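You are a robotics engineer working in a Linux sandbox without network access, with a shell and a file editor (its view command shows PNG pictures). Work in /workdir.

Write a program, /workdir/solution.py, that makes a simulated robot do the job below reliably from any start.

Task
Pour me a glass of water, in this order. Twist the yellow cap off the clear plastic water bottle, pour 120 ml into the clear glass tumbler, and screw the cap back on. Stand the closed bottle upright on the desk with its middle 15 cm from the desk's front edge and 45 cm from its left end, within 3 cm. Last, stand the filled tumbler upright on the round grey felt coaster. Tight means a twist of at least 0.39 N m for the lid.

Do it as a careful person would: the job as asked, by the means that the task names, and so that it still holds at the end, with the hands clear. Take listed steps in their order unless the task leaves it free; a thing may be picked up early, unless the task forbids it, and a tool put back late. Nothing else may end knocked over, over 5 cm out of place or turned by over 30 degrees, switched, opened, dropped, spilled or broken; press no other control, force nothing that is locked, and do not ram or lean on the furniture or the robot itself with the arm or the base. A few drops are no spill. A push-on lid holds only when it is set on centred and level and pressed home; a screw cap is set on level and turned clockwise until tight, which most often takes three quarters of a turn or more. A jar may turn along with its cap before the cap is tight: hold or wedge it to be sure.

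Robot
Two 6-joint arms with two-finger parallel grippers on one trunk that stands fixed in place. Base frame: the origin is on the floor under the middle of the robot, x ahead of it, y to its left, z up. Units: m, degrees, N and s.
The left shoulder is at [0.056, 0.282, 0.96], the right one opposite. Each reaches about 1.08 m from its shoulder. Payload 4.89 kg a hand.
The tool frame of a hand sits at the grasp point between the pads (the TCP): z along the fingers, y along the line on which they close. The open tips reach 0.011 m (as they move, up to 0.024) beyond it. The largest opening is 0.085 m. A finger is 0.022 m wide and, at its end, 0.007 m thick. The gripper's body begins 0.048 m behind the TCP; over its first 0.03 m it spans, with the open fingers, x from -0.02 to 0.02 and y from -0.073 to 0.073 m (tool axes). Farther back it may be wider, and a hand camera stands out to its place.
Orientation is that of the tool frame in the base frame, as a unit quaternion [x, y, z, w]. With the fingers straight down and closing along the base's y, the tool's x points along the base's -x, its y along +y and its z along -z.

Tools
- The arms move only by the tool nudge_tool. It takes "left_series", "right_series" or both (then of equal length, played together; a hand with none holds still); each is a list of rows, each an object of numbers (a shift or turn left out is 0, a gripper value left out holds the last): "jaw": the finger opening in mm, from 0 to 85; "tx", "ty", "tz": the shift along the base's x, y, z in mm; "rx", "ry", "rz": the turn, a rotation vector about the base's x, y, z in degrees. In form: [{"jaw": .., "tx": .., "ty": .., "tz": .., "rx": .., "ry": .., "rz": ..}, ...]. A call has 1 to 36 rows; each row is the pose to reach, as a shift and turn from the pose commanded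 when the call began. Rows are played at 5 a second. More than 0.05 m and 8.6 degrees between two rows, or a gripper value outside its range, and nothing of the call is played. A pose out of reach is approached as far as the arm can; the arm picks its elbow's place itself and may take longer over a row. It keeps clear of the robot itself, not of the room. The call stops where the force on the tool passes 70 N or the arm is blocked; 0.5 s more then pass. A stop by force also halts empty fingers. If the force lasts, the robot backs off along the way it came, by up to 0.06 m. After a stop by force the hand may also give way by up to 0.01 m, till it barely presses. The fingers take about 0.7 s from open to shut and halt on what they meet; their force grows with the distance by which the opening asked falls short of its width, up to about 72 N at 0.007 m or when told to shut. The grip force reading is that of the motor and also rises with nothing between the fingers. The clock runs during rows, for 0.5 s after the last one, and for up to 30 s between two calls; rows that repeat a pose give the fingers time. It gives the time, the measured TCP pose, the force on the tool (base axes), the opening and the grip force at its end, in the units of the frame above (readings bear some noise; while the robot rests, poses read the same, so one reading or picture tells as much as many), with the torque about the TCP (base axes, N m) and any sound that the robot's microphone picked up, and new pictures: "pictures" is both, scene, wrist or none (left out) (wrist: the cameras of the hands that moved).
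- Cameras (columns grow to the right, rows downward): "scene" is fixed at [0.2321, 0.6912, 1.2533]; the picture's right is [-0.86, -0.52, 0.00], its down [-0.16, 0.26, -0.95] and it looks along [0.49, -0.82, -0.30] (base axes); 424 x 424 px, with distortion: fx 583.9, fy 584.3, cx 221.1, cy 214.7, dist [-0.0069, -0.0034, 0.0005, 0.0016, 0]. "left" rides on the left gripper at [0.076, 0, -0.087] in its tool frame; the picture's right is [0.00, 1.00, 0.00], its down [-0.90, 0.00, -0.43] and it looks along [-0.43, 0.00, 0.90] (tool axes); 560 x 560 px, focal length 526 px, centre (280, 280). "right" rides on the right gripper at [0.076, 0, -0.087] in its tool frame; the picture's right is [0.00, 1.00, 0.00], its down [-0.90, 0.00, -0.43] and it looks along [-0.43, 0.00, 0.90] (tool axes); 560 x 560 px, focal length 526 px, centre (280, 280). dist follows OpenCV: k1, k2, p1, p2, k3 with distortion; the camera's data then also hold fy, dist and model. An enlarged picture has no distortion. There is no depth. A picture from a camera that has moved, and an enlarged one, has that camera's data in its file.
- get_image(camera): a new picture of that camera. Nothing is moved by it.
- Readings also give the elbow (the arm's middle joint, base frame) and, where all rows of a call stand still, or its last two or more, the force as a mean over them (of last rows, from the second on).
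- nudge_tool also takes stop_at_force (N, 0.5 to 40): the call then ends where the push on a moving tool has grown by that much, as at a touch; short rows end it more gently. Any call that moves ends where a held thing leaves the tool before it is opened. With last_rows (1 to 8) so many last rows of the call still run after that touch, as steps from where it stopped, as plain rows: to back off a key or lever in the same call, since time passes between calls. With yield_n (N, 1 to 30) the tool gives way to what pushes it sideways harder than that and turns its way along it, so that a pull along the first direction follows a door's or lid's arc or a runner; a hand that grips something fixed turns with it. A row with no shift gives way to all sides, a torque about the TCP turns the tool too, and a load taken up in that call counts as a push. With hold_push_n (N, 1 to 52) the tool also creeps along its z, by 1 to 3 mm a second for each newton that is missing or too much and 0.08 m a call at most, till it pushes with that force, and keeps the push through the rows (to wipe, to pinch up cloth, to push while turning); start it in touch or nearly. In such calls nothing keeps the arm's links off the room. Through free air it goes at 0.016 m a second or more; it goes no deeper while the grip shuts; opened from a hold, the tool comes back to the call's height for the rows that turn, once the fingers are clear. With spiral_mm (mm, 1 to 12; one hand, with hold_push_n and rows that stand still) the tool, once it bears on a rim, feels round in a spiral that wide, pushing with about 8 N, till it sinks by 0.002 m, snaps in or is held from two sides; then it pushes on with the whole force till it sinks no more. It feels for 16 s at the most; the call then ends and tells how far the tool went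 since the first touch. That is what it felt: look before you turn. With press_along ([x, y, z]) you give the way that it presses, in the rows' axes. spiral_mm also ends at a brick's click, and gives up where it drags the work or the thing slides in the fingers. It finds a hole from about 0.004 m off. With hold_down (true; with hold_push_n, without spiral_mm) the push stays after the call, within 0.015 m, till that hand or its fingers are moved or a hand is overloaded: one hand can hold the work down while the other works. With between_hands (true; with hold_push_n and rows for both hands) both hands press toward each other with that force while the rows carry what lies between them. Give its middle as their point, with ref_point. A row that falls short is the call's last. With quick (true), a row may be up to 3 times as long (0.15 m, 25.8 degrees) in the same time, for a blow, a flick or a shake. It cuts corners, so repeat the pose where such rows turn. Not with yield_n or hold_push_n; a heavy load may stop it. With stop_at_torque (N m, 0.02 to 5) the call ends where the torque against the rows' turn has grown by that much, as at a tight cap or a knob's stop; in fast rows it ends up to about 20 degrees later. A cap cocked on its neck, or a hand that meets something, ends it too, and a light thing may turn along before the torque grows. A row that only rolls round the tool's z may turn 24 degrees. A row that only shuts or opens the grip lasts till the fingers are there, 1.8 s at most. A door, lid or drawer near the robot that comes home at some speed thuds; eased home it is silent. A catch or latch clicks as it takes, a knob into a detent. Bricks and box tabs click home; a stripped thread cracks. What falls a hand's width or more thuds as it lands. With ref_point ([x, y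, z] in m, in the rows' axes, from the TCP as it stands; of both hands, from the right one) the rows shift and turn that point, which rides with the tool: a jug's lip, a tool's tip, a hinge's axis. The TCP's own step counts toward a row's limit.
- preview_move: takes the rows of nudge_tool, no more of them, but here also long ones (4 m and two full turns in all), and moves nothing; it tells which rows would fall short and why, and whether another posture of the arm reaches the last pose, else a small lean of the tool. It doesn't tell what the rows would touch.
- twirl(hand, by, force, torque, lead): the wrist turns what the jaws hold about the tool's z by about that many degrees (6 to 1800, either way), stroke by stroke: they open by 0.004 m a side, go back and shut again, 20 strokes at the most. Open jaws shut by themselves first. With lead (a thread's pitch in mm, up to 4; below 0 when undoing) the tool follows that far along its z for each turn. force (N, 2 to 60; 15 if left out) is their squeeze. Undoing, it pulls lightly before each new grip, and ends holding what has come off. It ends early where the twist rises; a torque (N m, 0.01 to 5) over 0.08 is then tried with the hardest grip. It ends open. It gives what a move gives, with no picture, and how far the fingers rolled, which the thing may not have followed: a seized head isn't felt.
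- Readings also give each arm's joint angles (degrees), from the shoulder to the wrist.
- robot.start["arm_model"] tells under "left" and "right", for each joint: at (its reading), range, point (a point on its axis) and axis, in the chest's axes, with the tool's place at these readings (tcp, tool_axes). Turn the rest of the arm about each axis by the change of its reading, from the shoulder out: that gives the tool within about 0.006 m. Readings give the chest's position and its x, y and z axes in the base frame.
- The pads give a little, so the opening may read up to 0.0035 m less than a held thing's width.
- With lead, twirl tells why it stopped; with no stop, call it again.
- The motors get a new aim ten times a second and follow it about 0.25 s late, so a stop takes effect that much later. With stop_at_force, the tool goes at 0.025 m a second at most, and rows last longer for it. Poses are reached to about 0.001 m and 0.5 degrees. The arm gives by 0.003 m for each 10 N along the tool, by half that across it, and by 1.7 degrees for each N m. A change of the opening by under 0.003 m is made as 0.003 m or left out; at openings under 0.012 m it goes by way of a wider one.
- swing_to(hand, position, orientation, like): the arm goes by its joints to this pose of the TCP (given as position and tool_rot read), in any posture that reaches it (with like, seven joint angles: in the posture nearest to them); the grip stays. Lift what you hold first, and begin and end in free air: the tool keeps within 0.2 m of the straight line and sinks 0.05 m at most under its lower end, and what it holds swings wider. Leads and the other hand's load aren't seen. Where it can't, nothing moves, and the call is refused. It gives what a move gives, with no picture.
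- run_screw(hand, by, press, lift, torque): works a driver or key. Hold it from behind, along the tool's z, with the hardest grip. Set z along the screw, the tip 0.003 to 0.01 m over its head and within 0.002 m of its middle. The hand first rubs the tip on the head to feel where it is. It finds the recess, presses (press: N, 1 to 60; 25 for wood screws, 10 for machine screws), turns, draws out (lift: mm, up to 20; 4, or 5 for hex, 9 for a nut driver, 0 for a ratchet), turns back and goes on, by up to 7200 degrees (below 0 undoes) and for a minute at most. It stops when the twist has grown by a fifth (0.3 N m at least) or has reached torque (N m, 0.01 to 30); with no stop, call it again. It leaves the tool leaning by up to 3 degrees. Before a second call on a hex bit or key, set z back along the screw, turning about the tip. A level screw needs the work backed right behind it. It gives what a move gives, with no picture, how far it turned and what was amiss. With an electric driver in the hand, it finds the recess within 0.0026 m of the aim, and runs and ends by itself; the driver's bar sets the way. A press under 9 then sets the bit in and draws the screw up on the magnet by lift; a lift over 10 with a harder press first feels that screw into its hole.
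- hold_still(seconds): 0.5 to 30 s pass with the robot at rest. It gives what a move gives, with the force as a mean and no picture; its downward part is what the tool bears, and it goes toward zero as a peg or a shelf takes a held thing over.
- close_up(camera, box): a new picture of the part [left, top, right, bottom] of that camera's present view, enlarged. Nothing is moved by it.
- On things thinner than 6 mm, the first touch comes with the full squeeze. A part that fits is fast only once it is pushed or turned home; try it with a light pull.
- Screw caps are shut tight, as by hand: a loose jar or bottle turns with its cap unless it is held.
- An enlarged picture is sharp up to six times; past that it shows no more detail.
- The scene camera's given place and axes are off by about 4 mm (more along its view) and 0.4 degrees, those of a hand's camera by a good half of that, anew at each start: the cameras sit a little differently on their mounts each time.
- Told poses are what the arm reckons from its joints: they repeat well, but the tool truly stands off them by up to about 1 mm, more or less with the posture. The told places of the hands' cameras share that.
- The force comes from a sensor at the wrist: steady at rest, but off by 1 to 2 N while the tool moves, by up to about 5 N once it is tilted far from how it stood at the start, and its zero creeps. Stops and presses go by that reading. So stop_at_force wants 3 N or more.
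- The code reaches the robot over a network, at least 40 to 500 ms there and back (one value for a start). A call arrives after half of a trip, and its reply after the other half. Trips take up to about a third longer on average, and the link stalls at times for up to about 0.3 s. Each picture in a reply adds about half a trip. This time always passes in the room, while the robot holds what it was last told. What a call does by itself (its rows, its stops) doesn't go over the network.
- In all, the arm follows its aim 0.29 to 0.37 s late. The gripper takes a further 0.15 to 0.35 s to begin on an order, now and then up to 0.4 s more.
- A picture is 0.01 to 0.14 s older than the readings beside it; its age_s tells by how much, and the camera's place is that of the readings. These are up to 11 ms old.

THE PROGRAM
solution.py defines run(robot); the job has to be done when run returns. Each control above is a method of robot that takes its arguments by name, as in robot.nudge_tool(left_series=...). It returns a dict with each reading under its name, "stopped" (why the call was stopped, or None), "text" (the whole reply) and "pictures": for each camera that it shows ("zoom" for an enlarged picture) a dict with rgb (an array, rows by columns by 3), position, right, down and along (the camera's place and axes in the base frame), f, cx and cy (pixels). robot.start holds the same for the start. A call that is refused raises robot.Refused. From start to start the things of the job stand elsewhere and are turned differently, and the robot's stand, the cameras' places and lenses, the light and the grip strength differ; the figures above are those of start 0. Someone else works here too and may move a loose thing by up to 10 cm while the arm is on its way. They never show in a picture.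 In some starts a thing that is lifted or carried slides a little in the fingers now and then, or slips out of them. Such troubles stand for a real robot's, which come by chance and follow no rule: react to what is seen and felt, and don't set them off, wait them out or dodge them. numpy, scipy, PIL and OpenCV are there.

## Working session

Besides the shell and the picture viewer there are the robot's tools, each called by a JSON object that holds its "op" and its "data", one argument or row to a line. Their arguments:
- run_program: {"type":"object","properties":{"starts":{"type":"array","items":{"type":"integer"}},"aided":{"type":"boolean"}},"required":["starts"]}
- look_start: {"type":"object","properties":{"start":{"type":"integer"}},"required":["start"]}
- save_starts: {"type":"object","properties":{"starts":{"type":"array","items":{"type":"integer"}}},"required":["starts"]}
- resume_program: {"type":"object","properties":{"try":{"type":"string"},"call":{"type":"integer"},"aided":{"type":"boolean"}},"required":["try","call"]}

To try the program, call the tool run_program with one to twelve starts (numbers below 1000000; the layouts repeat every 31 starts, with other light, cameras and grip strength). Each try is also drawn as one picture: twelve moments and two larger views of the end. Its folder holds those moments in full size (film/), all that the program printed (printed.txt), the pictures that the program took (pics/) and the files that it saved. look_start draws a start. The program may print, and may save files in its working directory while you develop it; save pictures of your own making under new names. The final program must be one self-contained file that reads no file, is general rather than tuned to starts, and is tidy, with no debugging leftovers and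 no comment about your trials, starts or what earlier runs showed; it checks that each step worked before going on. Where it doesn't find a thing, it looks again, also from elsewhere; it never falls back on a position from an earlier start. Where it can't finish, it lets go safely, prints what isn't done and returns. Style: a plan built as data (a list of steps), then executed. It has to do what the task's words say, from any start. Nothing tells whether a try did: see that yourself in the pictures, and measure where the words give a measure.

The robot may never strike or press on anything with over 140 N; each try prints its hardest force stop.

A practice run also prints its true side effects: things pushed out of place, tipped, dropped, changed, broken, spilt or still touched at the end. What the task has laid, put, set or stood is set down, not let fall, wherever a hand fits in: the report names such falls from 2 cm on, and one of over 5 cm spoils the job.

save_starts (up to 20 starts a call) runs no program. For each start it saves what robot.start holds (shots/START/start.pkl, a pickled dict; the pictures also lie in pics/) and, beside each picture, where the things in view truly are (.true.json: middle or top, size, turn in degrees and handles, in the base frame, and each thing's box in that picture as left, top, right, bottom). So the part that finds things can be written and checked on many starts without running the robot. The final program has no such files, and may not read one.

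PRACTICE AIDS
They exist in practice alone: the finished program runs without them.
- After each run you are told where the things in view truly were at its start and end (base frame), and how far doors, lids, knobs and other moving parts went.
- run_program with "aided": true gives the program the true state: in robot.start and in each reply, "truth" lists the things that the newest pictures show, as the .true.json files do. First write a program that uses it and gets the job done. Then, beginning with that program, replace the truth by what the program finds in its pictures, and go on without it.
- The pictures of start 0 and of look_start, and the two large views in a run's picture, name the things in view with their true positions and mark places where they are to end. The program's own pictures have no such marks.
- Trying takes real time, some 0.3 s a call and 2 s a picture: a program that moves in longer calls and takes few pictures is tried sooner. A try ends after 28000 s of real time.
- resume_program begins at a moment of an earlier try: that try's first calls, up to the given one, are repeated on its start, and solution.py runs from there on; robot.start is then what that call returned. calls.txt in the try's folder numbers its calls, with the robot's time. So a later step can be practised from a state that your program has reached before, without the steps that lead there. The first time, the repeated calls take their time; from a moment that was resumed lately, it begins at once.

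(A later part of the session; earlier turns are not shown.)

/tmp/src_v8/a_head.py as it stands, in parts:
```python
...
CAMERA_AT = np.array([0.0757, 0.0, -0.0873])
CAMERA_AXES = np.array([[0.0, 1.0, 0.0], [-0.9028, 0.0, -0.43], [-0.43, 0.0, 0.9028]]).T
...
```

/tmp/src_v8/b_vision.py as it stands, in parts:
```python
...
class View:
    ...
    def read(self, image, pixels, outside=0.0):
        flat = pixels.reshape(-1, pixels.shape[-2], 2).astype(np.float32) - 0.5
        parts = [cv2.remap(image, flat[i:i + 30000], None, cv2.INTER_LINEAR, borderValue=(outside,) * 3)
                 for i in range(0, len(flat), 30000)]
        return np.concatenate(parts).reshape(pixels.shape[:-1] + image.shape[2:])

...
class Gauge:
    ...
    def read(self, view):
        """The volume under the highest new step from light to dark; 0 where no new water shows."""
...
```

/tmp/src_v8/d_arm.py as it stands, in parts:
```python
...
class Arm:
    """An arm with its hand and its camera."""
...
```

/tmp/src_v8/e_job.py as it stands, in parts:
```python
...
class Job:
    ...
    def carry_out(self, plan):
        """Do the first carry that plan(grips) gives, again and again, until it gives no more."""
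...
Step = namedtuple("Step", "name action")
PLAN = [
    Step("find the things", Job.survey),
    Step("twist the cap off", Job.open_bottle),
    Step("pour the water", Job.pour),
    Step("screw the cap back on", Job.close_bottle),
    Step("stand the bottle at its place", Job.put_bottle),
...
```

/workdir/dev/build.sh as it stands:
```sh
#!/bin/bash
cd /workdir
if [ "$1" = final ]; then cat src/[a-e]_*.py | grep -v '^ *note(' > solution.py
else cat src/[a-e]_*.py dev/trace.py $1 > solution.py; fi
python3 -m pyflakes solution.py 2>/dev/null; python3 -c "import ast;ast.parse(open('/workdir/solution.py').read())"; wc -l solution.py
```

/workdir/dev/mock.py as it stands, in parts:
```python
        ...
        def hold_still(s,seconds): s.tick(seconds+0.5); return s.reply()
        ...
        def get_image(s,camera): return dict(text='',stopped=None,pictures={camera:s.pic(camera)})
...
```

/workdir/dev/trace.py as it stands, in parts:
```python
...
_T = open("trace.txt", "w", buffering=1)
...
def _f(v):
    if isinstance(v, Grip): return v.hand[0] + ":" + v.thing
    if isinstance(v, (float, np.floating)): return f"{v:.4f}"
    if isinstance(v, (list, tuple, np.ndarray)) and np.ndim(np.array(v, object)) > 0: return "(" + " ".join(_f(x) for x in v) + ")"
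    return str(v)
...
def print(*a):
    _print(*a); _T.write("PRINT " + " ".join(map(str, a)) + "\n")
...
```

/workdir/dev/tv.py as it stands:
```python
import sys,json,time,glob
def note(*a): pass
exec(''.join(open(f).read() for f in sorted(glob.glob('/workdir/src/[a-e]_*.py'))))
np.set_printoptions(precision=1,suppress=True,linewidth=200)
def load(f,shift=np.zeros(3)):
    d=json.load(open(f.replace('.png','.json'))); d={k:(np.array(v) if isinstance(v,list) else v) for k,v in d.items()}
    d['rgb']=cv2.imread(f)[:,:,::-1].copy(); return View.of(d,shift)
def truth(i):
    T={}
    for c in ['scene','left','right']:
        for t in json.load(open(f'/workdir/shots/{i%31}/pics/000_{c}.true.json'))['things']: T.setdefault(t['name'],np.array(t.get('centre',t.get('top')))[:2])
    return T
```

{"op": "run_program", "data": {
  "starts": [500,501,502,503,504,505,506,507,508,509,510,511]
}}

```text
start 500: the program ran to its end; ended at 345 s after 205 calls; force stops 0; side effects: none; picture: runs/028_start500/film.png
truly, at the start (base frame, m): water bottle middle [0.943, -0.068, 0.856], turned -126.0 degrees; tumbler middle [0.855, -0.221, 0.796], turned 103.0 degrees; desk front strip top [0.76, -0.65, 0.75], turned -90.0 degrees; grey felt coaster middle [0.733, -0.345, 0.752], turned 84.0 degrees
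truly, at the end (base frame, m): water bottle middle [0.78, 0.001, 0.856], turned -128.0 degrees; tumbler middle [0.732, -0.346, 0.801], turned 94.0 degrees; grey felt coaster middle [0.733, -0.345, 0.752], turned 83.0 degrees
truly, parts that move: remote battery cover slides from 0 (shut) to 50 (open) mm: 0 at the start, 0 to 0 on the way, 0 at the end; remote timer button slides from 0 (shut) to 2 (open) mm: -0 at the start, -0 to -0 on the way, -0 at the end; remote sleep button slides from 0 (shut) to 2 (open) mm: -0 at the start, -0 to -0 on the way, -0 at the end; remote swing button slides from 0 (shut) to 2 (open) mm: -0 at the start, -0 to -0 on the way, -0 at the end; control key slides from 0 (shut) to 4 (open) mm: -0 at the start, -0 to -0 on the way, -0 at the end; remote fan button slides from 0 (shut) to 2 (open) mm: -0 at the start, -0 to -0 on the way, -0 at the end; menu key slides from 0 (shut) to 4 (open) mm: -0 at the start, -0 to -0 on the way, -0 at the end; remote minus button slides from 0 (shut) to 2 (open) mm: -0 at the start, -0 to -0 on the way, -0 at the end
The tumbler holds 116 ml.
Done.

start 501: the program ran to its end; ended at 335 s after 214 calls; force stops 0; side effects: none; picture: runs/028_start501/film.png
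truly, at the start (base frame, m): water bottle middle [0.81, 0.089, 0.856], turned -11.0 degrees; tumbler middle [0.814, -0.084, 0.796], turned -81.0 degrees; desk front strip top [0.81, -0.55, 0.75], turned -90.0 degrees; grey felt coaster middle [0.84, -0.326, 0.752], turned 99.0 degrees; lid middle [0.81, 0.089, 0.96], turned -11.0 degrees
truly, at the end (base frame, m): water bottle middle [0.827, 0.099, 0.856], turned -8.0 degrees; tumbler middle [0.84, -0.328, 0.801], turned -98.0 degrees; grey felt coaster middle [0.84, -0.326, 0.752], turned 99.0 degrees; lid middle [0.827, 0.099, 0.96], turned 67.0 degrees
truly, parts that move: remote battery cover slides from 0 (shut) to 50 (open) mm: 0 at the start, 0 to 0 on the way, 0 at the end; remote sleep button slides from 0 (shut) to 2 (open) mm: -0 at the start, -0 to -0 on the way, -0 at the end; remote timer button slides from 0 (shut) to 2 (open) mm: -0 at the start, -0 to -0 on the way, -0 at the end; remote fan button slides from 0 (shut) to 2 (open) mm: -0 at the start, -0 to -0 on the way, -0 at the end; remote swing button slides from 0 (shut) to 2 (open) mm: -0 at the start, -0 to -0 on the way, -0 at the end; remote plus button slides from 0 (shut) to 2 (open) mm: -0 at the start, -0 to -0 on the way, -0 at the end; remote minus button slides from 0 (shut) to 2 (open) mm: -0 at the start, -0 to -0 on the way, -0 at the end; control key slides from 0 (shut) to 4 (open) mm: -0 at the start, -0 to -0 on the way, -0 at the end
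The tumbler holds 123 ml.
Done.

start 502: the program ran to its end; ended at 297 s after 212 calls; force stops 0; side effects: none; picture: runs/028_start502/film.png
truly, at the start (base frame, m): water bottle middle [0.865, 0.095, 0.856], turned -91.0 degrees; tumbler middle [0.787, -0.071, 0.796], turned 111.0 degrees; grey felt coaster middle [0.677, -0.178, 0.752], turned -7.0 degrees; lid middle [0.865, 0.095, 0.96], turned -91.0 degrees
truly, at the end (base frame, m): water bottle middle [0.78, 0.099, 0.856], turned -93.0 degrees; tumbler middle [0.679, -0.178, 0.801], turned 106.0 degrees; grey felt coaster middle [0.677, -0.178, 0.752], turned -7.0 degrees; lid middle [0.78, 0.099, 0.96], turned -17.0 degrees
truly, parts that move: remote battery cover slides from 0 (shut) to 50 (open) mm: 0 at the start, 0 to 0 on the way, 0 at the end; remote sleep button slides from 0 (shut) to 2 (open) mm: -0 at the start, -0 to -0 on the way, -0 at the end; remote timer button slides from 0 (shut) to 2 (open) mm: -0 at the start, -0 to -0 on the way, -0 at the end; remote fan button slides from 0 (shut) to 2 (open) mm: -0 at the start, -0 to -0 on the way, -0 at the end; remote swing button slides from 0 (shut) to 2 (open) mm: -0 at the start, -0 to -0 on the way, -0 at the end; remote plus button slides from 0 (shut) to 2 (open) mm: -0 at the start, -0 to -0 on the way, -0 at the end; remote minus button slides from 0 (shut) to 2 (open) mm: -0 at the start, -0 to -0 on the way, -0 at the end; control key slides from 0 (shut) to 4 (open) mm: -0 at the start, -0 to -0 on the way, -0 at the end
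The tumbler holds 123 ml.
Done.

start 503: the program ran to its end; ended at 381 s after 238 calls; force stops 0; side effects: none; picture: runs/028_start503/film.png
truly, at the start (base frame, m): water bottle middle [0.79, 0.343, 0.856], turned 85.0 degrees; tumbler middle [0.941, -0.11, 0.796], turned -166.0 degrees; grey felt coaster middle [0.79, -0.126, 0.752], turned -179.0 degrees; lid middle [0.79, 0.343, 0.96], turned 85.0 degrees
truly, at the end (base frame, m): water bottle middle [0.829, 0.098, 0.856], turned 84.0 degrees; tumbler middle [0.793, -0.126, 0.801], turned -159.0 degrees; desk front strip top [0.81, -0.55, 0.75], turned -90.0 degrees; grey felt coaster middle [0.79, -0.126, 0.752], turned -179.0 degrees; lid middle [0.829, 0.098, 0.96], turned 147.0 degrees
truly, parts that move: remote timer button slides from 0 (shut) to 2 (open) mm: -0 at the start, -0 to -0 on the way, -0 at the end; remote sleep button slides from 0 (shut) to 2 (open) mm: -0 at the start, -0 to -0 on the way, -0 at the end; control key slides from 0 (shut) to 4 (open) mm: -0 at the start, -0 to -0 on the way, -0 at the end; remote swing button slides from 0 (shut) to 2 (open) mm: -0 at the start, -0 to -0 on the way, -0 at the end; remote fan button slides from 0 (shut) to 2 (open) mm: -0 at the start, -0 to -0 on the way, -0 at the end; menu key slides from 0 (shut) to 4 (open) mm: -0 at the start, -0 to -0 on the way, -0 at the end; remote minus button slides from 0 (shut) to 2 (open) mm: -0 at the start, -0 to -0 on the way, -0 at the end; remote battery cover slides from 0 (shut) to 50 (open) mm: 0 at the start, 0 to 0 on the way, 0 at the end
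The tumbler holds 120 ml.
The bottle has slid in the fingers; gripping it anew.
Done.

start 504: the program ran to its end; ended at 302 s after 211 calls; force stops 0; side effects: none; picture: runs/028_start504/film.png
truly, at the start (base frame, m): water bottle middle [0.907, 0.213, 0.856], turned 100.0 degrees; tumbler middle [0.832, -0.148, 0.796], turned 42.0 degrees; grey felt coaster middle [0.861, -0.297, 0.752], turned 113.0 degrees
truly, at the end (base frame, m): water bottle middle [0.834, 0.0, 0.856], turned 83.0 degrees; tumbler middle [0.858, -0.297, 0.801], turned 33.0 degrees; grey felt coaster middle [0.861, -0.297, 0.752], turned 113.0 degrees
truly, parts that move: remote sleep button slides from 0 (shut) to 2 (open) mm: -0 at the start, -0 to -0 on the way, -0 at the end; remote timer button slides from 0 (shut) to 2 (open) mm: -0 at the start, -0 to -0 on the way, -0 at the end; remote fan button slides from 0 (shut) to 2 (open) mm: -0 at the start, -0 to -0 on the way, -0 at the end; remote swing button slides from 0 (shut) to 2 (open) mm: -0 at the start, -0 to -0 on the way, -0 at the end; remote battery cover slides from 0 (shut) to 50 (open) mm: 0 at the start, 0 to 0 on the way, 0 at the end; remote minus button slides from 0 (shut) to 2 (open) mm: -0 at the start, -0 to -0 on the way, -0 at the end; remote plus button slides from 0 (shut) to 2 (open) mm: -0 at the start, -0 to -0 on the way, -0 at the end; control key slides from 0 (shut) to 4 (open) mm: -0 at the start, -0 to -0 on the way, -0 at the end
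The tumbler holds 120 ml.
The tumbler has slid in the fingers; gripping it anew.
Done.

start 505: the program ran to its end; ended at 326 s after 220 calls; force stops 0; side effects: none; picture: runs/028_start505/film.png
truly, at the start (base frame, m): water bottle middle [0.767, 0.193, 0.856], turned -170.0 degrees; tumbler middle [0.904, -0.194, 0.796], turned -178.0 degrees; desk front strip top [0.76, -0.65, 0.75], turned -90.0 degrees; grey felt coaster middle [0.732, -0.126, 0.752], turned 51.0 degrees; lid middle [0.767, 0.193, 0.96], turned -170.0 degrees
truly, at the end (base frame, m): water bottle middle [0.783, -0.002, 0.856], turned 176.0 degrees; tumbler middle [0.733, -0.125, 0.801], turned -170.0 degrees; desk front strip top [0.76, -0.65, 0.75], turned -90.0 degrees; grey felt coaster middle [0.732, -0.126, 0.752], turned 51.0 degrees
truly, parts that move: remote timer button slides from 0 (shut) to 2 (open) mm: -0 at the start, -0 to -0 on the way, -0 at the end; remote sleep button slides from 0 (shut) to 2 (open) mm: -0 at the start, -0 to -0 on the way, -0 at the end; remote swing button slides from 0 (shut) to 2 (open) mm: -0 at the start, -0 to -0 on the way, -0 at the end; remote fan button slides from 0 (shut) to 2 (open) mm: -0 at the start, -0 to -0 on the way, -0 at the end; control key slides from 0 (shut) to 4 (open) mm: -0 at the start, -0 to -0 on the way, -0 at the end; remote minus button slides from 0 (shut) to 2 (open) mm: -0 at the start, -0 to -0 on the way, -0 at the end; remote plus button slides from 0 (shut) to 2 (open) mm: -0 at the start, -0 to -0 on the way, -0 at the end; menu key slides from 0 (shut) to 4 (open) mm: -0 at the start, -0 to -0 on the way, -0 at the end
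The tumbler holds 116 ml.
Done.

start 506: the program ran to its end; ended at 300 s after 213 calls; force stops 0; side effects: none; picture: runs/028_start506/film.png
truly, at the start (base frame, m): water bottle middle [0.872, 0.304, 0.856], turned -14.0 degrees; tumbler middle [0.941, -0.125, 0.796], turned 34.0 degrees; desk front strip top [0.81, -0.6, 0.75], turned -90.0 degrees; grey felt coaster middle [0.731, -0.088, 0.752], turned -177.0 degrees; lid middle [0.872, 0.304, 0.96], turned -14.0 degrees
truly, at the end (base frame, m): water bottle middle [0.831, 0.048, 0.856], turned -36.0 degrees; tumbler middle [0.733, -0.087, 0.801], turned 43.0 degrees; desk front strip top [0.81, -0.6, 0.75], turned -90.0 degrees; grey felt coaster middle [0.731, -0.088, 0.752], turned -177.0 degrees
truly, parts that move: remote timer button slides from 0 (shut) to 2 (open) mm: -0 at the start, -0 to -0 on the way, -0 at the end; remote sleep button slides from 0 (shut) to 2 (open) mm: -0 at the start, -0 to -0 on the way, -0 at the end; remote swing button slides from 0 (shut) to 2 (open) mm: -0 at the start, -0 to -0 on the way, -0 at the end; remote fan button slides from 0 (shut) to 2 (open) mm: -0 at the start, -0 to -0 on the way, -0 at the end; remote battery cover slides from 0 (shut) to 50 (open) mm: 0 at the start, 0 to 0 on the way, 0 at the end; remote minus button slides from 0 (shut) to 2 (open) mm: -0 at the start, -0 to -0 on the way, -0 at the end; remote plus button slides from 0 (shut) to 2 (open) mm: -0 at the start, -0 to -0 on the way, -0 at the end; remote mode button slides from 0 (shut) to 2 (open) mm: -0 at the start, -0 to -0 on the way, -0 at the end
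The tumbler holds 115 ml.
Done.

start 507: the program ran to its end; ended at 329 s after 242 calls; force stops 0; side effects: none; picture: runs/028_start507/film.png
truly, at the start (base frame, m): water bottle middle [0.793, 0.22, 0.856], turned 160.0 degrees; tumbler middle [0.873, -0.072, 0.796], turned 155.0 degrees; grey felt coaster middle [0.737, -0.227, 0.752], turned 96.0 degrees; lid middle [0.793, 0.22, 0.96], turned 160.0 degrees
truly, at the end (base frame, m): water bottle middle [0.781, 0.1, 0.856], turned 151.0 degrees; tumbler middle [0.737, -0.226, 0.801], turned 147.0 degrees; grey felt coaster middle [0.737, -0.227, 0.752], turned 96.0 degrees; lid middle [0.781, 0.1, 0.96], turned -135.0 degrees
truly, parts that move: remote timer button slides from 0 (shut) to 2 (open) mm: -0 at the start, -0 to -0 on the way, -0 at the end; remote sleep button slides from 0 (shut) to 2 (open) mm: -0 at the start, -0 to -0 on the way, -0 at the end; remote swing button slides from 0 (shut) to 2 (open) mm: -0 at the start, -0 to -0 on the way, -0 at the end; remote battery cover slides from 0 (shut) to 50 (open) mm: 0 at the start, 0 to 0 on the way, 0 at the end; remote fan button slides from 0 (shut) to 2 (open) mm: -0 at the start, -0 to -0 on the way, -0 at the end; remote minus button slides from 0 (shut) to 2 (open) mm: -0 at the start, -0 to -0 on the way, -0 at the end; remote plus button slides from 0 (shut) to 2 (open) mm: -0 at the start, -0 to -0 on the way, -0 at the end; remote mode button slides from 0 (shut) to 2 (open) mm: -0 at the start, -0 to -0 on the way, -0 at the end
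The tumbler holds 121 ml.
Done.

start 508: the program ran to its end; ended at 286 s after 212 calls; force stops 0; side effects: none; picture: runs/028_start508/film.png
truly, at the start (base frame, m): water bottle middle [0.843, 0.052, 0.856], turned 52.0 degrees; tumbler middle [0.932, -0.227, 0.796], turned 51.0 degrees; desk front strip top [0.81, -0.65, 0.75], turned -90.0 degrees; grey felt coaster middle [0.788, -0.384, 0.752], turned 26.0 degrees; lid middle [0.843, 0.052, 0.96], turned 52.0 degrees
truly, at the end (base frame, m): water bottle middle [0.835, -0.002, 0.856], turned 48.0 degrees; tumbler middle [0.791, -0.385, 0.801], turned 40.0 degrees; desk front strip top [0.81, -0.65, 0.75], turned -90.0 degrees; grey felt coaster middle [0.788, -0.384, 0.752], turned 26.0 degrees
truly, parts that move: remote timer button slides from 0 (shut) to 2 (open) mm: -0 at the start, -0 to -0 on the way, -0 at the end; remote sleep button slides from 0 (shut) to 2 (open) mm: -0 at the start, -0 to -0 on the way, -0 at the end; control key slides from 0 (shut) to 4 (open) mm: -0 at the start, -0 to -0 on the way, -0 at the end; remote swing button slides from 0 (shut) to 2 (open) mm: -0 at the start, -0 to -0 on the way, -0 at the end; remote battery cover slides from 0 (shut) to 50 (open) mm: 0 at the start, 0 to 0 on the way, 0 at the end; remote fan button slides from 0 (shut) to 2 (open) mm: -0 at the start, -0 to -0 on the way, -0 at the end; menu key slides from 0 (shut) to 4 (open) mm: -0 at the start, -0 to -0 on the way, -0 at the end; remote minus button slides from 0 (shut) to 2 (open) mm: -0 at the start, -0 to -0 on the way, -0 at the end
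The tumbler holds 119 ml.
Done.

start 509: the program ran to its end; ended at 295 s after 238 calls; force stops 0; side effects: none; picture: runs/028_start509/film.png
truly, at the start (base frame, m): water bottle middle [0.849, -0.021, 0.856], turned -1.0 degrees; tumbler middle [0.727, -0.048, 0.796], turned -63.0 degrees; desk front strip top [0.76, -0.6, 0.75], turned -90.0 degrees; grey felt coaster middle [0.805, -0.324, 0.752], turned -50.0 degrees
truly, at the end (base frame, m): water bottle middle [0.781, 0.049, 0.856], turned 0.0 degrees; tumbler middle [0.805, -0.323, 0.801], turned -85.0 degrees; desk front strip top [0.76, -0.6, 0.75], turned -90.0 degrees; grey felt coaster middle [0.805, -0.324, 0.752], turned -50.0 degrees; lid middle [0.781, 0.049, 0.96], turned 74.0 degrees
truly, parts that move: control key slides from 0 (shut) to 4 (open) mm: -0 at the start, -0 to -0 on the way, -0 at the end; menu key slides from 0 (shut) to 4 (open) mm: -0 at the start, -0 to -0 on the way, -0 at the end; shift key slides from 0 (shut) to 4 (open) mm: -0 at the start, -0 to -0 on the way, -0 at the end; alt key slides from 0 (shut) to 4 (open) mm: -0 at the start, -0 to -0 on the way, -0 at the end; caps lock key slides from 0 (shut) to 4 (open) mm: -0 at the start, -0 to -0 on the way, -0 at the end; z key slides from 0 (shut) to 4 (open) mm: -0 at the start, -0 to -0 on the way, -0 at the end; tab key slides from 0 (shut) to 4 (open) mm: -0 at the start, -0 to -0 on the way, -0 at the end; a key slides from 0 (shut) to 4 (open) mm: -0 at the start, -0 to -0 on the way, -0 at the end
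The tumbler holds 121 ml.
Done.

start 510: the program ran to its end; ended at 361 s after 221 calls; force stops 0; side effects: none; picture: runs/028_start510/film.png
truly, at the start (base frame, m): water bottle middle [0.964, 0.229, 0.856], turned 95.0 degrees; tumbler middle [0.89, -0.104, 0.796], turned -143.0 degrees; grey felt coaster middle [0.765, -0.173, 0.752], turned -174.0 degrees; lid middle [0.964, 0.229, 0.96], turned 95.0 degrees
truly, at the end (base frame, m): water bottle middle [0.835, 0.046, 0.856], turned 79.0 degrees; tumbler middle [0.763, -0.178, 0.801], turned -140.0 degrees; grey felt coaster middle [0.765, -0.173, 0.752], turned -174.0 degrees
truly, parts that move: remote sleep button slides from 0 (shut) to 2 (open) mm: -0 at the start, -0 to -0 on the way, -0 at the end; remote timer button slides from 0 (shut) to 2 (open) mm: -0 at the start, -0 to -0 on the way, -0 at the end; remote fan button slides from 0 (shut) to 2 (open) mm: -0 at the start, -0 to -0 on the way, -0 at the end; remote swing button slides from 0 (shut) to 2 (open) mm: -0 at the start, -0 to -0 on the way, -0 at the end; remote plus button slides from 0 (shut) to 2 (open) mm: -0 at the start, -0 to -0 on the way, -0 at the end; remote minus button slides from 0 (shut) to 2 (open) mm: -0 at the start, -0 to -0 on the way, -0 at the end; remote power button slides from 0 (shut) to 2 (open) mm: -0 at the start, -0 to -0 on the way, -0 at the end; remote battery cover slides from 0 (shut) to 50 (open) mm: 0 at the start, 0 to 0 on the way, 0 at the end
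The tumbler holds 121 ml.
Done.

start 511: the program ran to its end; ended at 358 s after 231 calls; force stops 0; side effects: none; picture: runs/028_start511/film.png
truly, at the start (base frame, m): water bottle middle [0.791, 0.306, 0.856], turned 84.0 degrees; tumbler middle [0.99, -0.029, 0.796], turned 3.0 degrees; desk front strip top [0.76, -0.6, 0.75], turned -90.0 degrees; grey felt coaster middle [0.738, -0.287, 0.752], turned 30.0 degrees; lid middle [0.791, 0.306, 0.96], turned 84.0 degrees
truly, at the end (base frame, m): water bottle middle [0.784, 0.051, 0.856], turned 69.0 degrees; tumbler middle [0.739, -0.286, 0.801], turned -12.0 degrees; desk front strip top [0.76, -0.6, 0.75], turned -90.0 degrees; grey felt coaster middle [0.738, -0.287, 0.752], turned 30.0 degrees; lid middle [0.784, 0.051, 0.96], turned 140.0 degrees
truly, parts that move: remote sleep button slides from 0 (shut) to 2 (open) mm: -0 at the start, -0 to -0 on the way, -0 at the end; remote timer button slides from 0 (shut) to 2 (open) mm: -0 at the start, -0 to -0 on the way, -0 at the end; remote fan button slides from 0 (shut) to 2 (open) mm: -0 at the start, -0 to -0 on the way, -0 at the end; remote swing button slides from 0 (shut) to 2 (open) mm: -0 at the start, -0 to -0 on the way, -0 at the end; remote plus button slides from 0 (shut) to 2 (open) mm: -0 at the start, -0 to -0 on the way, -0 at the end; remote minus button slides from 0 (shut) to 2 (open) mm: -0 at the start, -0 to -0 on the way, -0 at the end; remote power button slides from 0 (shut) to 2 (open) mm: -0 at the start, -0 to -0 on the way, -0 at the end; remote battery cover slides from 0 (shut) to 50 (open) mm: 0 at the start, 0 to 0 on the way, 0 at the end
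Could not twist the cap off: the right arm did not get to its aim: it fell short.
Could not see where the things are: the right arm did not get to its aim: it fell short.
The tumbler holds 115 ml.
Done.
```

```bash
cd /workdir; sed -n 1,62p runs/028_start511/calls.txt | awk '{printf "%s:%s:%s  ",$1,$2,substr($4,1,5)}'; echo; cd dev; cat > t37.py <<'E'
from tv import *
np.set_printoptions(precision=3)
for f in sorted(glob.glob(f'/workdir/runs/{sys.argv[1]}/pics/*.json'))[3:int(sys.argv[2])]:
    d=json.load(open(f)); A=np.column_stack([d[k] for k in ('right','down','along')])@CAMERA_AXES.T; p=np.array(d['position'])-A@CAMERA_AT
    print(f[-14:],p,(Rotation.from_matrix(A).as_euler("ZYZ", degrees=True)-[0,90,180]).round())
E
python3 t37.py 028_start511 26 2>/dev/null
```

```text
1:1.2:nudge  2:5.3:swing  3:6.6:nudge  4:8.9:swing  5:11.1:nudge  6:11.3:get_i  7:13.9:nudge  8:14.1:get_i  9:15.7:nudge  10:18.3:nudge  11:18.5:get_i  12:21.1:nudge  13:21.3:get_i  14:23.5:nudge  15:30.7:nudge  16:30.9:get_i  17:33.3:nudge  18:33.5:get_i  19:35.4:nudge  20:36.6:nudge  21:39.5:nudge  22:40.7:nudge  23:42.0:nudge  24:45.4:nudge  25:47.6:nudge  26:47.9:get_i  27:50.4:nudge  28:50.6:get_i  29:52.2:nudge  30:54.9:nudge  31:55.1:get_i  32:57.6:nudge  33:57.9:get_i  34:60.0:nudge  35:65.0:nudge  36:65.2:get_i  37:67.5:nudge  38:67.7:get_i  39:69.5:nudge  40:69.8:get_i  41:71.2:nudge  42:75.3:nudge  43:77.2:nudge  44:78.6:nudge  45:82.0:nudge  46:84.6:nudge  47:86.2:nudge  48:89.7:nudge  49:92.1:nudge  50:94.0:nudge  51:94.2:get_i  52:96.3:nudge  53:96.5:get_i  54:98.1:nudge  55:98.3:get_i  56:101.7:nudge  57:104.2:nudge  58:105.7:nudge  59:110.7:nudge  60:113.2:nudge  61:114.8:nudge  62:117.5:nudge  
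/008_left.json [0.52  0.12  1.151] [   0.   30. -360.]
/010_left.json [0.52  0.38  1.151] [   0.   30. -360.]
014_right.json [ 0.68 -0.1   1.2 ] [  31.   90. -149.]
016_right.json [ 0.68  -0.361  1.2  ] [  39.   90. -141.]
021_right.json [ 0.876 -0.081  1.061] [  22.   75. -180.]
023_right.json [ 0.898 -0.069  0.9  ] [  23.   49. -180.]
/034_left.json [0.52  0.12  1.151] [  -0.   30. -360.]
/036_left.json [0.519 0.379 1.151] [   0.   30. -360.]
040_right.json [ 0.68  -0.1    1.199] [-163.   90. -343.]
042_right.json [ 0.681 -0.36   1.201] [ 97.  90. -83.]
046_right.json [ 0.829 -0.077  1.059] [  25.   75. -179.]
049_right.json [ 0.856 -0.066  0.9  ] [  24.   50. -180.]
051_right.json [ 0.88  -0.055  0.82 ] [  24.   42. -180.]
/066_left.json [0.626 0.332 1.061] [  -9.   15. -360.]
/069_left.json [0.716 0.317 0.901] [-9. -0. -0.]
/071_left.json [0.792 0.305 0.9  ] [-9. -0. -0.]
087_right.json [0.744 0.017 1.035] [  23.   89. -267.]
092_right.json [ 0.772 -0.057  1.036] [ -93.   90. -204.]
106_right.json [ 0.759 -0.019  1.06 ] [  35.   90. -333.]
113_right.json [ 0.732 -0.302  0.891] [ 63.  23. -85.]
114_right.json [ 0.732 -0.302  0.891] [ 63.  23. -85.]
/115_zoom.json [ 0.732 -0.302  0.891] [ 63.  23. -85.]
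/121_zoom.json [ 0.732 -0.302  0.891] [ 63.  23. -85.]
```

View /workdir/runs/028_start511/film.png

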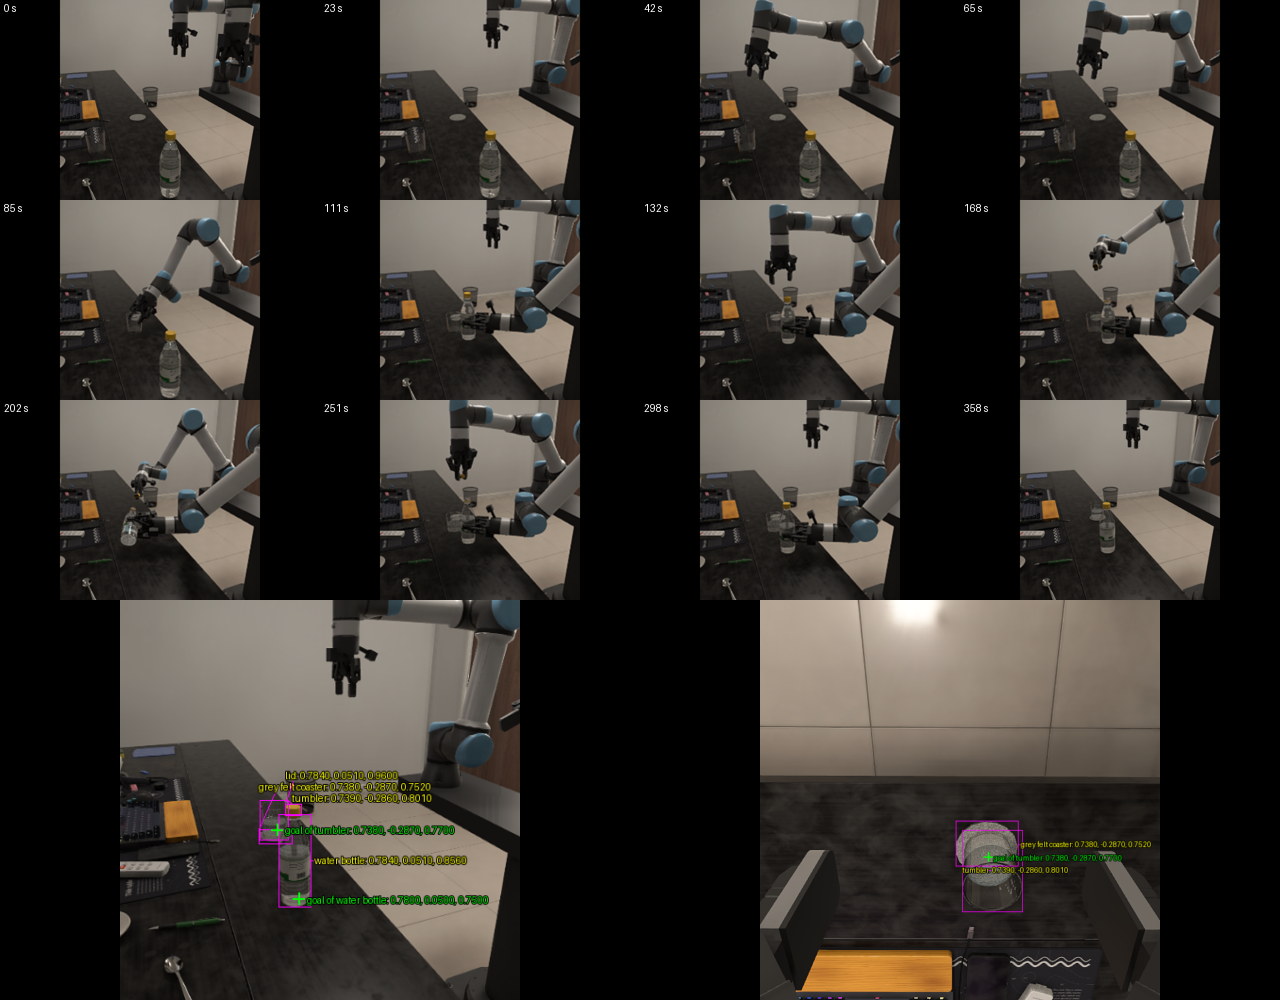

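```bash
cd /workdir; cat > dev/x_first.py <<'E'

_note = note
def note(*a):
    if a[0] != "edge": _note(*a)
_call = Arm.call
def _c(self, control, **k):
    r = _call(self, control, **k)
    if control == "nudge_tool" and 30 < r["time"] < 44: _T.write("      TEXT " + r["text"][:420].replace("\n", " | ") + " ROW " + _f(list(k[self.hand + "_series"][-1].values())) + " J " + str(r[self.hand + "_joint angles"]) + "\n")
    return r
Arm.call = _c
PLAN[:] = [PLAN[0], Step("x", lambda job: job.carry_out(job.desk.arrangement))]
E
dev/build.sh dev/x_first.py
```

```text
1484 solution.py
```

{"op": "run_program", "data": {
  "starts": [511],
  "aided": true
}}

```text
start 511: the program ran to its end; ended at 81 s after 39 calls; force stops 0; side effects: water bottle is still touched; picture: runs/029_start511/film.png
truly, at the start (base frame, m): water bottle middle [0.791, 0.306, 0.856], turned 84.0 degrees; tumbler middle [0.99, -0.029, 0.796], turned 3.0 degrees; desk front strip top [0.76, -0.6, 0.75], turned -90.0 degrees; grey felt coaster middle [0.738, -0.287, 0.752], turned 30.0 degrees; lid middle [0.791, 0.306, 0.96], turned 84.0 degrees
truly, at the end (base frame, m): water bottle middle [0.758, -0.019, 0.857], turned 61.0 degrees; tumbler middle [0.794, -0.14, 0.796], turned 1.0 degrees; desk front strip top [0.76, -0.6, 0.75], turned -90.0 degrees; grey felt coaster middle [0.738, -0.287, 0.752], turned 30.0 degrees; lid middle [0.758, -0.019, 0.96], turned 61.0 degrees; pen middle [1.01, 0.06, 0.755], turned -10.0 degrees; phone charging plug middle [0.913, -0.309, 0.753], turned -98.0 degrees; teaspoon middle [1.03, 0.22, 0.757], turned -78.0 degrees; mobile phone middle [1.033, -0.276, 0.758], turned -91.0 degrees; air conditioner remote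 middle [1.116, -0.202, 0.762], turned -111.0 degrees; trinket dish middle [1.165, 0.04, 0.762], turned -90.0 degrees
truly, parts that move: remote sleep button slides from 0 (shut) to 2 (open) mm: -0 at the start, -0 to -0 on the way, -0 at the end; remote timer button slides from 0 (shut) to 2 (open) mm: -0 at the start, -0 to -0 on the way, -0 at the end; remote fan button slides from 0 (shut) to 2 (open) mm: -0 at the start, -0 to -0 on the way, -0 at the end; remote swing button slides from 0 (shut) to 2 (open) mm: -0 at the start, -0 to -0 on the way, -0 at the end; remote plus button slides from 0 (shut) to 2 (open) mm: -0 at the start, -0 to -0 on the way, -0 at the end; remote minus button slides from 0 (shut) to 2 (open) mm: -0 at the start, -0 to -0 on the way, -0 at the end; remote power button slides from 0 (shut) to 2 (open) mm: -0 at the start, -0 to -0 on the way, -0 at the end; remote battery cover slides from 0 (shut) to 50 (open) mm: 0 at the start, 0 to 0 on the way, 0 at the end
Done.
```

```bash
cd /workdir; cp /tmp/final_v8.py solution.py; grep -v "T grey\|T lid\|T water" runs/029_start511/trace.txt | sed -n '16,62p' | cut -c1-620
```

```text
   # shift left (0.0019 0.0014 -0.0003)
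   # shift right (0.0033 -0.0003 -0.0070)
   # desk (0.6330 0.5000)
   # found bottle (0.7954 0.3061)
   # found coaster (0.7370 -0.2870)
   # glass (0.9965 -0.0290 0.7500) 0.3551
   # found tumbler (0.9965 -0.0290)
   # plan ((r:tumbler (((0.9965 -0.0290) 22.6611) ((0.7930 -0.1400) 20.9064))) (l:bottle (((0.7954 0.3061) -8.8020) ((0.7580 -0.0200) -32.2262))))
15 t=32.2 [48] nudge  r n=13  p=[0.8772, -0.0797, 1.0603] j6=-9.1 w=0.0851 F=[0.3, 0.2, 0.4] M=[-0.04, 0.03, 0.01]
      TEXT time: 32.2 | left_position: [0.5001, 0.3298, 1.1495] | left_tool_rot: [0.843, -0.034, 0.537, 0.024] | left_contact_force: [0.5, 1.9, 1.8] | left_moment: [-0.13, 0.27, -0.23] | left_width: 0.0851 | left_gripper_force: 0.1 | left_joint angles: [-17.2, -21.6, 0.0, 113.6, -24.7, -70.1, -9.6] | left_elbow: [-0.0868, 0.3671, 1.3548] | right_position: [0.8772, -0.0797, 1.0603] | right_tool_rot: [-0.194, 0.972, 0.025, 0.127] | right_contact_force ROW (376.5360 251.5136 -90.2000 2.9436 -14.6904 22.5329) J [13.2, 49.8, 0.0, 35.1, 99.6, 87.7, -9.1]
16 t=None [50] get_i {'camera': 'right'}
   # glass (0.9900 -0.0300 0.7500) 0.5027
   # found tumbler (0.9900 -0.0300)
17 t=35.6 [53] nudge  r n=6  p=[0.8978, -0.0679, 0.8998] j6=-7.8 w=0.0851 F=[-0.1, 0.1, 0.5] M=[0.0, -0.04, 0.02]
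      TEXT time: 35.6 | left_position: [0.5001, 0.3298, 1.1495] | left_tool_rot: [0.843, -0.034, 0.537, 0.024] | left_contact_force: [0.9, 1.7, 1.9] | left_moment: [-0.12, 0.29, -0.22] | left_width: 0.0851 | left_gripper_force: 0.0 | left_joint angles: [-17.2, -21.6, 0.0, 113.6, -24.7, -70.1, -9.6] | left_elbow: [-0.0868, 0.3671, 1.3548] | right_position: [0.8978, -0.0679, 0.8998] | right_tool_rot: [-0.185, 0.922, 0.066, 0.334] | right_contact_force ROW (20.5200 11.1720 -160.3000 9.6948 -23.1735 0.0987) J [12.6, 51.0, 0.0, 70.5, 160.9, 83.6, -7.8]
18 t=None [54] get_i {'camera': 'right'}
   # glass (0.9900 -0.0300 0.7505) 0.6109
   # found tumbler (0.9900 -0.0300)
19 t=37.7 [56] nudge  r n=4  p=[0.9201, -0.0587, 0.82] j6=-6.8 w=0.0851 F=[-0.1, 0.9, 0.4] M=[-0.05, -0.05, -0.06]
      TEXT time: 37.7 | left_position: [0.5001, 0.3298, 1.1495] | left_tool_rot: [0.843, -0.034, 0.537, 0.024] | left_contact_force: [0.8, 1.7, 1.5] | left_moment: [-0.13, 0.24, -0.21] | left_width: 0.0851 | left_gripper_force: 0.0 | left_joint angles: [-17.2, -21.6, 0.0, 113.6, -24.7, -70.1, -9.6] | left_elbow: [-0.0868, 0.3671, 1.3548] | right_position: [0.9201, -0.0587, 0.82] | right_tool_rot: [-0.179, 0.896, 0.08, 0.399] | right_contact_force: [ ROW (22.9900 9.0040 -79.8000 3.2558 -7.5213 0.0161) J [12.6, 61.7, 0.0, 68.5, 177.8, 82.5, -6.8]
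20 t=None [57] get_i {'camera': 'right'}
   # glass (0.9895 -0.0300 0.7515) 0.4055
   # found tumbler (0.9895 -0.0300)
21 t=42.1 [62] nudge {'stop_at_force': 6.0} r n=16  p=[0.9902, -0.0301, 0.8157] j6=-6.2 w=0.0851 F=[-0.2, 0.6, -0.1] M=[-0.01, -0.12, -0.03]
      TEXT time: 42.1 | left_position: [0.5002, 0.3298, 1.1496] | left_tool_rot: [0.843, -0.034, 0.537, 0.024] | left_contact_force: [0.9, 1.6, 1.5] | left_moment: [-0.12, 0.24, -0.2] | left_width: 0.0851 | left_gripper_force: 0.0 | left_joint angles: [-17.2, -21.6, 0.0, 113.6, -24.7, -70.1, -9.6] | left_elbow: [-0.0868, 0.3671, 1.3548] | right_position: [0.9902, -0.0301, 0.8157] | right_tool_rot: [-0.179, 0.896, 0.08, 0.398] | right_contact_force:  ROW (69.4000 28.7000 -4.0000 -0.0327 0.0015 0.0526) J [13.5, 72.3, 0.0, 45.9, 165.7, 83.2, -6.2]
22 t=44.0 [65] nudge  r n=2 69.7 p=[0.99, -0.03, 0.8161] j6=-6.2 w=0.0776 F=[0.2, 0.2, 0.4] M=[-0.01, -0.04, 0.0]
23 t=45.4 [69] nudge  r n=3  p=[0.9901, -0.0299, 0.8358] j6=-6.2 w=0.0776 F=[0.2, 0.4, -2.6] M=[0.02, -0.05, 0.0]
24 t=49.3 [77] nudge  r n=15  p=[0.7935, -0.1404, 0.8362] j6=-8.8 w=0.0776 F=[0.0, 0.6, -2.7] M=[0.02, -0.07, -0.04]
   # load 2.6000
25 t=51.8 [81] nudge {'stop_at_force': 3.0} r n=11  p=[0.7931, -0.1408, 0.8162] j6=-8.9 w=0.0776 F=[0.3, 0.1, -1.8] M=[0.02, 0.03, 0.05] STOP stopped in row 9 (right hand): the force on the tool changed by as much as was asked; the commanded pose now lies on the row's lin
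   # set down 0.0002
   # plan ((l:bottle (((0.7954 0.3061) -8.8020) ((0.7580 -0.0200) -32.2262))))
26 t=53.5 [84] nudge  r n=2 85.0 p=[0.7932, -0.1408, 0.8164] j6=-8.9 w=0.0851 F=[0.1, 0.7, 0.4] M=[-0.03, -0.03, -0.03]
27 t=56.9 [88] nudge  r n=13  p=[0.6711, -0.1868, 1.0599] j6=-12.2 w=0.0851 F=[0.2, -0.1, 0.0] M=[0.02, 0.0, 0.0]
28 t=59.4 [92] nudge  r n=8  p=[0.5004, -0.3296, 1.1498] j6=-6.0 w=0.0851 F=[0.7, -0.4, 0.2] M=[0.06, 0.11, -0.01]
29 t=61.2 [94] nudge  l n=5  p=[0.6271, 0.332, 1.0597] j6=-6.4 w=0.0851 F=[0.8, 2.6, 1.8] M=[-0.09, 0.31, -0.37]
30 t=None [95] get_i {'camera': 'left'}
      T tumbler [0.794, -0.14, 0.796] tilt 0 yaw 1.0 z [0.75, 0.842]
   # found bottle (0.7948 0.3049)
31 t=63.6 [97] nudge  l n=6  p=[0.7156, 0.3168, 0.9002] j6=0.0 w=0.0851 F=[0.4, 2.9, 1.8] M=[0.0, 0.32, -0.43]
32 t=None [98] get_i {'camera': 'left'}
   # found bottle (0.7918 0.3052)
33 t=65.4 [100] nudge  l n=3  p=[0.7916, 0.3057, 0.8995] j6=0.0 w=0.0851 F=[0.8, 3.5, 2.0] M=[-0.01, 0.32, -0.52]
34 t=None [101] get_i {'camera': 'left'}
   # found bottle (0.7914 0.3053)
35 t=69.0 [105] nudge {'stop_at_force': 6.0} l n=12  p=[0.7923, 0.3056, 0.84] j6=0.0 w=0.0851 F=[0.9, 3.4, 1.4] M=[-0.02, 0.26, -0.49]
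36 t=71.7 [109] nudge  l n=2 55.7 p=[0.7923, 0.3054, 0.8401] j6=-0.1 w=0.0632 F=[0.5, 3.4, 1.7] M=[-0.02, 0.3, -0.43]
```

```bash
cd /workdir; cat > solution.py <<'E'
def run(robot):
    print(robot.start["stopped"]); print(robot.start["text"][-900:])
    r = robot.hold_still(seconds=0.5); print({k: v for k, v in r.items() if k.startswith("right")})
    r = robot.get_image(camera="right"); print([(t["name"], t.get("centre")) for t in r["truth"] if t["name"] == "tumbler"])
E
cd dev; python3 - <<'E'
import re,glob,numpy as np
S={}
for t in glob.glob('/workdir/runs/0*/trace.txt'):
    if int(t.split('/')[3][:3])<14: continue
    for h,v in re.findall(r'# shift (\w+) \((.*?)\)',open(t).read()): S[t.split('start')[1].split('/')[0],h]=[float(x)*1000 for x in v.split()]
A=np.array(list(S.values())); print(len(A),A.mean(0).round(1),A.std(0).round(1)); print(np.sort(A,0)[:6].T); print(np.sort(A,0)[-6:].T)
E
```

```text
170 [0.9 0.3 0.8] [1.6 1.4 2.6]
[[-3.7 -3.5 -3.3 -2.8 -2.3 -2.1]
 [-3.9 -2.8 -2.8 -2.6 -2.6 -2.3]
 [-7.  -4.9 -4.9 -4.7 -4.7 -4.7]]
[[3.7 3.7 4.  4.2 4.6 4.9]
 [2.8 2.8 2.8 2.8 3.  3.3]
 [6.7 7.  7.6 7.6 7.8 8. ]]
```

{"op": "resume_program", "data": {
  "try": "028_start511",
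  "call": 19,
  "aided": true
}}

```text
start 511: the program ran to its end; ended at 37 s after 2 calls; force stops 0; side effects: tumbler is still touched; picture: runs/030_start511/film.png
truly, at the start (base frame, m): water bottle middle [0.791, 0.306, 0.856], turned 84.0 degrees; tumbler middle [0.99, -0.029, 0.796], turned 3.0 degrees; desk front strip top [0.76, -0.6, 0.75], turned -90.0 degrees; grey felt coaster middle [0.738, -0.287, 0.752], turned 30.0 degrees; lid middle [0.791, 0.306, 0.96], turned 84.0 degrees
truly, at the end (base frame, m): water bottle middle [0.791, 0.306, 0.856], turned 84.0 degrees; tumbler middle [0.948, -0.024, 0.796], turned 1.0 degrees; grey felt coaster middle [0.738, -0.287, 0.752], turned 30.0 degrees; pen middle [1.01, 0.06, 0.755], turned -10.0 degrees; air conditioner remote middle [1.116, -0.202, 0.762], turned -111.0 degrees; mobile phone middle [1.033, -0.276, 0.758], turned -91.0 degrees; trinket dish middle [1.165, 0.04, 0.762], turned -90.0 degrees; teaspoon middle [1.03, 0.22, 0.757], turned -78.0 degrees; control key middle [1.06, -0.36, 0.778], slid to -0.0 (shut 0.0, open 0.004); lid middle [0.791, 0.306, 0.96], turned 84.0 degrees; shift key middle [1.079, -0.37, 0.78], slid to -0.0 (shut 0.0, open 0.004); caps lock key middle [1.098, -0.365, 0.781], slid to -0.0 (shut 0.0, open 0.004); menu key middle [1.06, -0.384, 0.778], slid to -0.0 (shut 0.0, open 0.004); tab key middle [1.117, -0.363, 0.783], slid to -0.0 (shut 0.0, open 0.004); dock cable middle [1.27, -0.166, 0.775]; backtick key middle [1.136, -0.358, 0.784], slid to -0.0 (shut 0.0, open 0.004)
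truly, parts that move: remote battery cover slides from 0 (shut) to 50 (open) mm: 0 at the start, 0 to 0 on the way, 0 at the end; control key slides from 0 (shut) to 4 (open) mm: -0 at the start, -0 to -0 on the way, -0 at the end; shift key slides from 0 (shut) to 4 (open) mm: -0 at the start, -0 to -0 on the way, -0 at the end; menu key slides from 0 (shut) to 4 (open) mm: -0 at the start, -0 to -0 on the way, -0 at the end; caps lock key slides from 0 (shut) to 4 (open) mm: -0 at the start, -0 to -0 on the way, -0 at the end; tab key slides from 0 (shut) to 4 (open) mm: -0 at the start, -0 to -0 on the way, -0 at the end; backtick key slides from 0 (shut) to 4 (open) mm: -0 at the start, -0 to -0 on the way, -0 at the end
None
time: 35.4
left_position: [0.4986, 0.3303, 1.1508]
left_tool_rot: [0.843, -0.035, 0.536, 0.026]
left_contact_force: [0.7, 1.6, 1.5]
left_moment: [-0.12, 0.26, -0.21]
left_width: 0.0851
left_gripper_force: 0.1
left_joint angles: [-17.6, -21.5, 0.0, 113.5, -25.1, -69.6, -9.7]
left_elbow: [-0.0869, 0.3659, 1.3552]
right_position: [0.9161, -0.055, 0.8414]
right_tool_rot: [-0.182, 0.889, 0.102, 0.407]
right_contact_force: [-14.1, 4.8, 34.4]
right_moment: [1.24, 0.15, 0.46]
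right_width: 0.086
right_gripper_force: 2.3
right_joint angles: [12.1, 60.0, 0.0, 69.7, 178.5, 79.7, -6.3]
right_elbow: [0.418, -0.3361, 1.172]
right joints allow a turn about the tool's z of: [180.0, -160.0]
chest position: [-0.0012, 0.0001, 0.96]
chest axes: [[1.0, 0.0, 0.0014], [0.0, 1.0, -0.0001], [-0.0014, 0.0001, 1.0]]
{'right_position': [0.9162, -0.0552, 0.8411], 'right_tool_rot': [-0.182, 0.889, 0.103, 0.407], 'right_contact_force': [-13.8, 4.8, 34.2], 'right_mean force': [-14.01, 4.82, 34.26], 'right_moment': [1.21, 0.17, 0.45], 'right_width': 0.086, 'right_gripper_force': 2.5, 'right_joint angles': [12.1, 60.0, 0.0, 69.7, 178.6, 79.6, -6.3], 'right_elbow': [0.419, -0.3359, 1.172]}
[('tumbler', [0.948, -0.024, 0.796])]
```

```bash
cd /workdir; cp /tmp/final_v8.py solution.py; ls runs/030_start511/pics
```

```text
028_right.json
028_right.png
```

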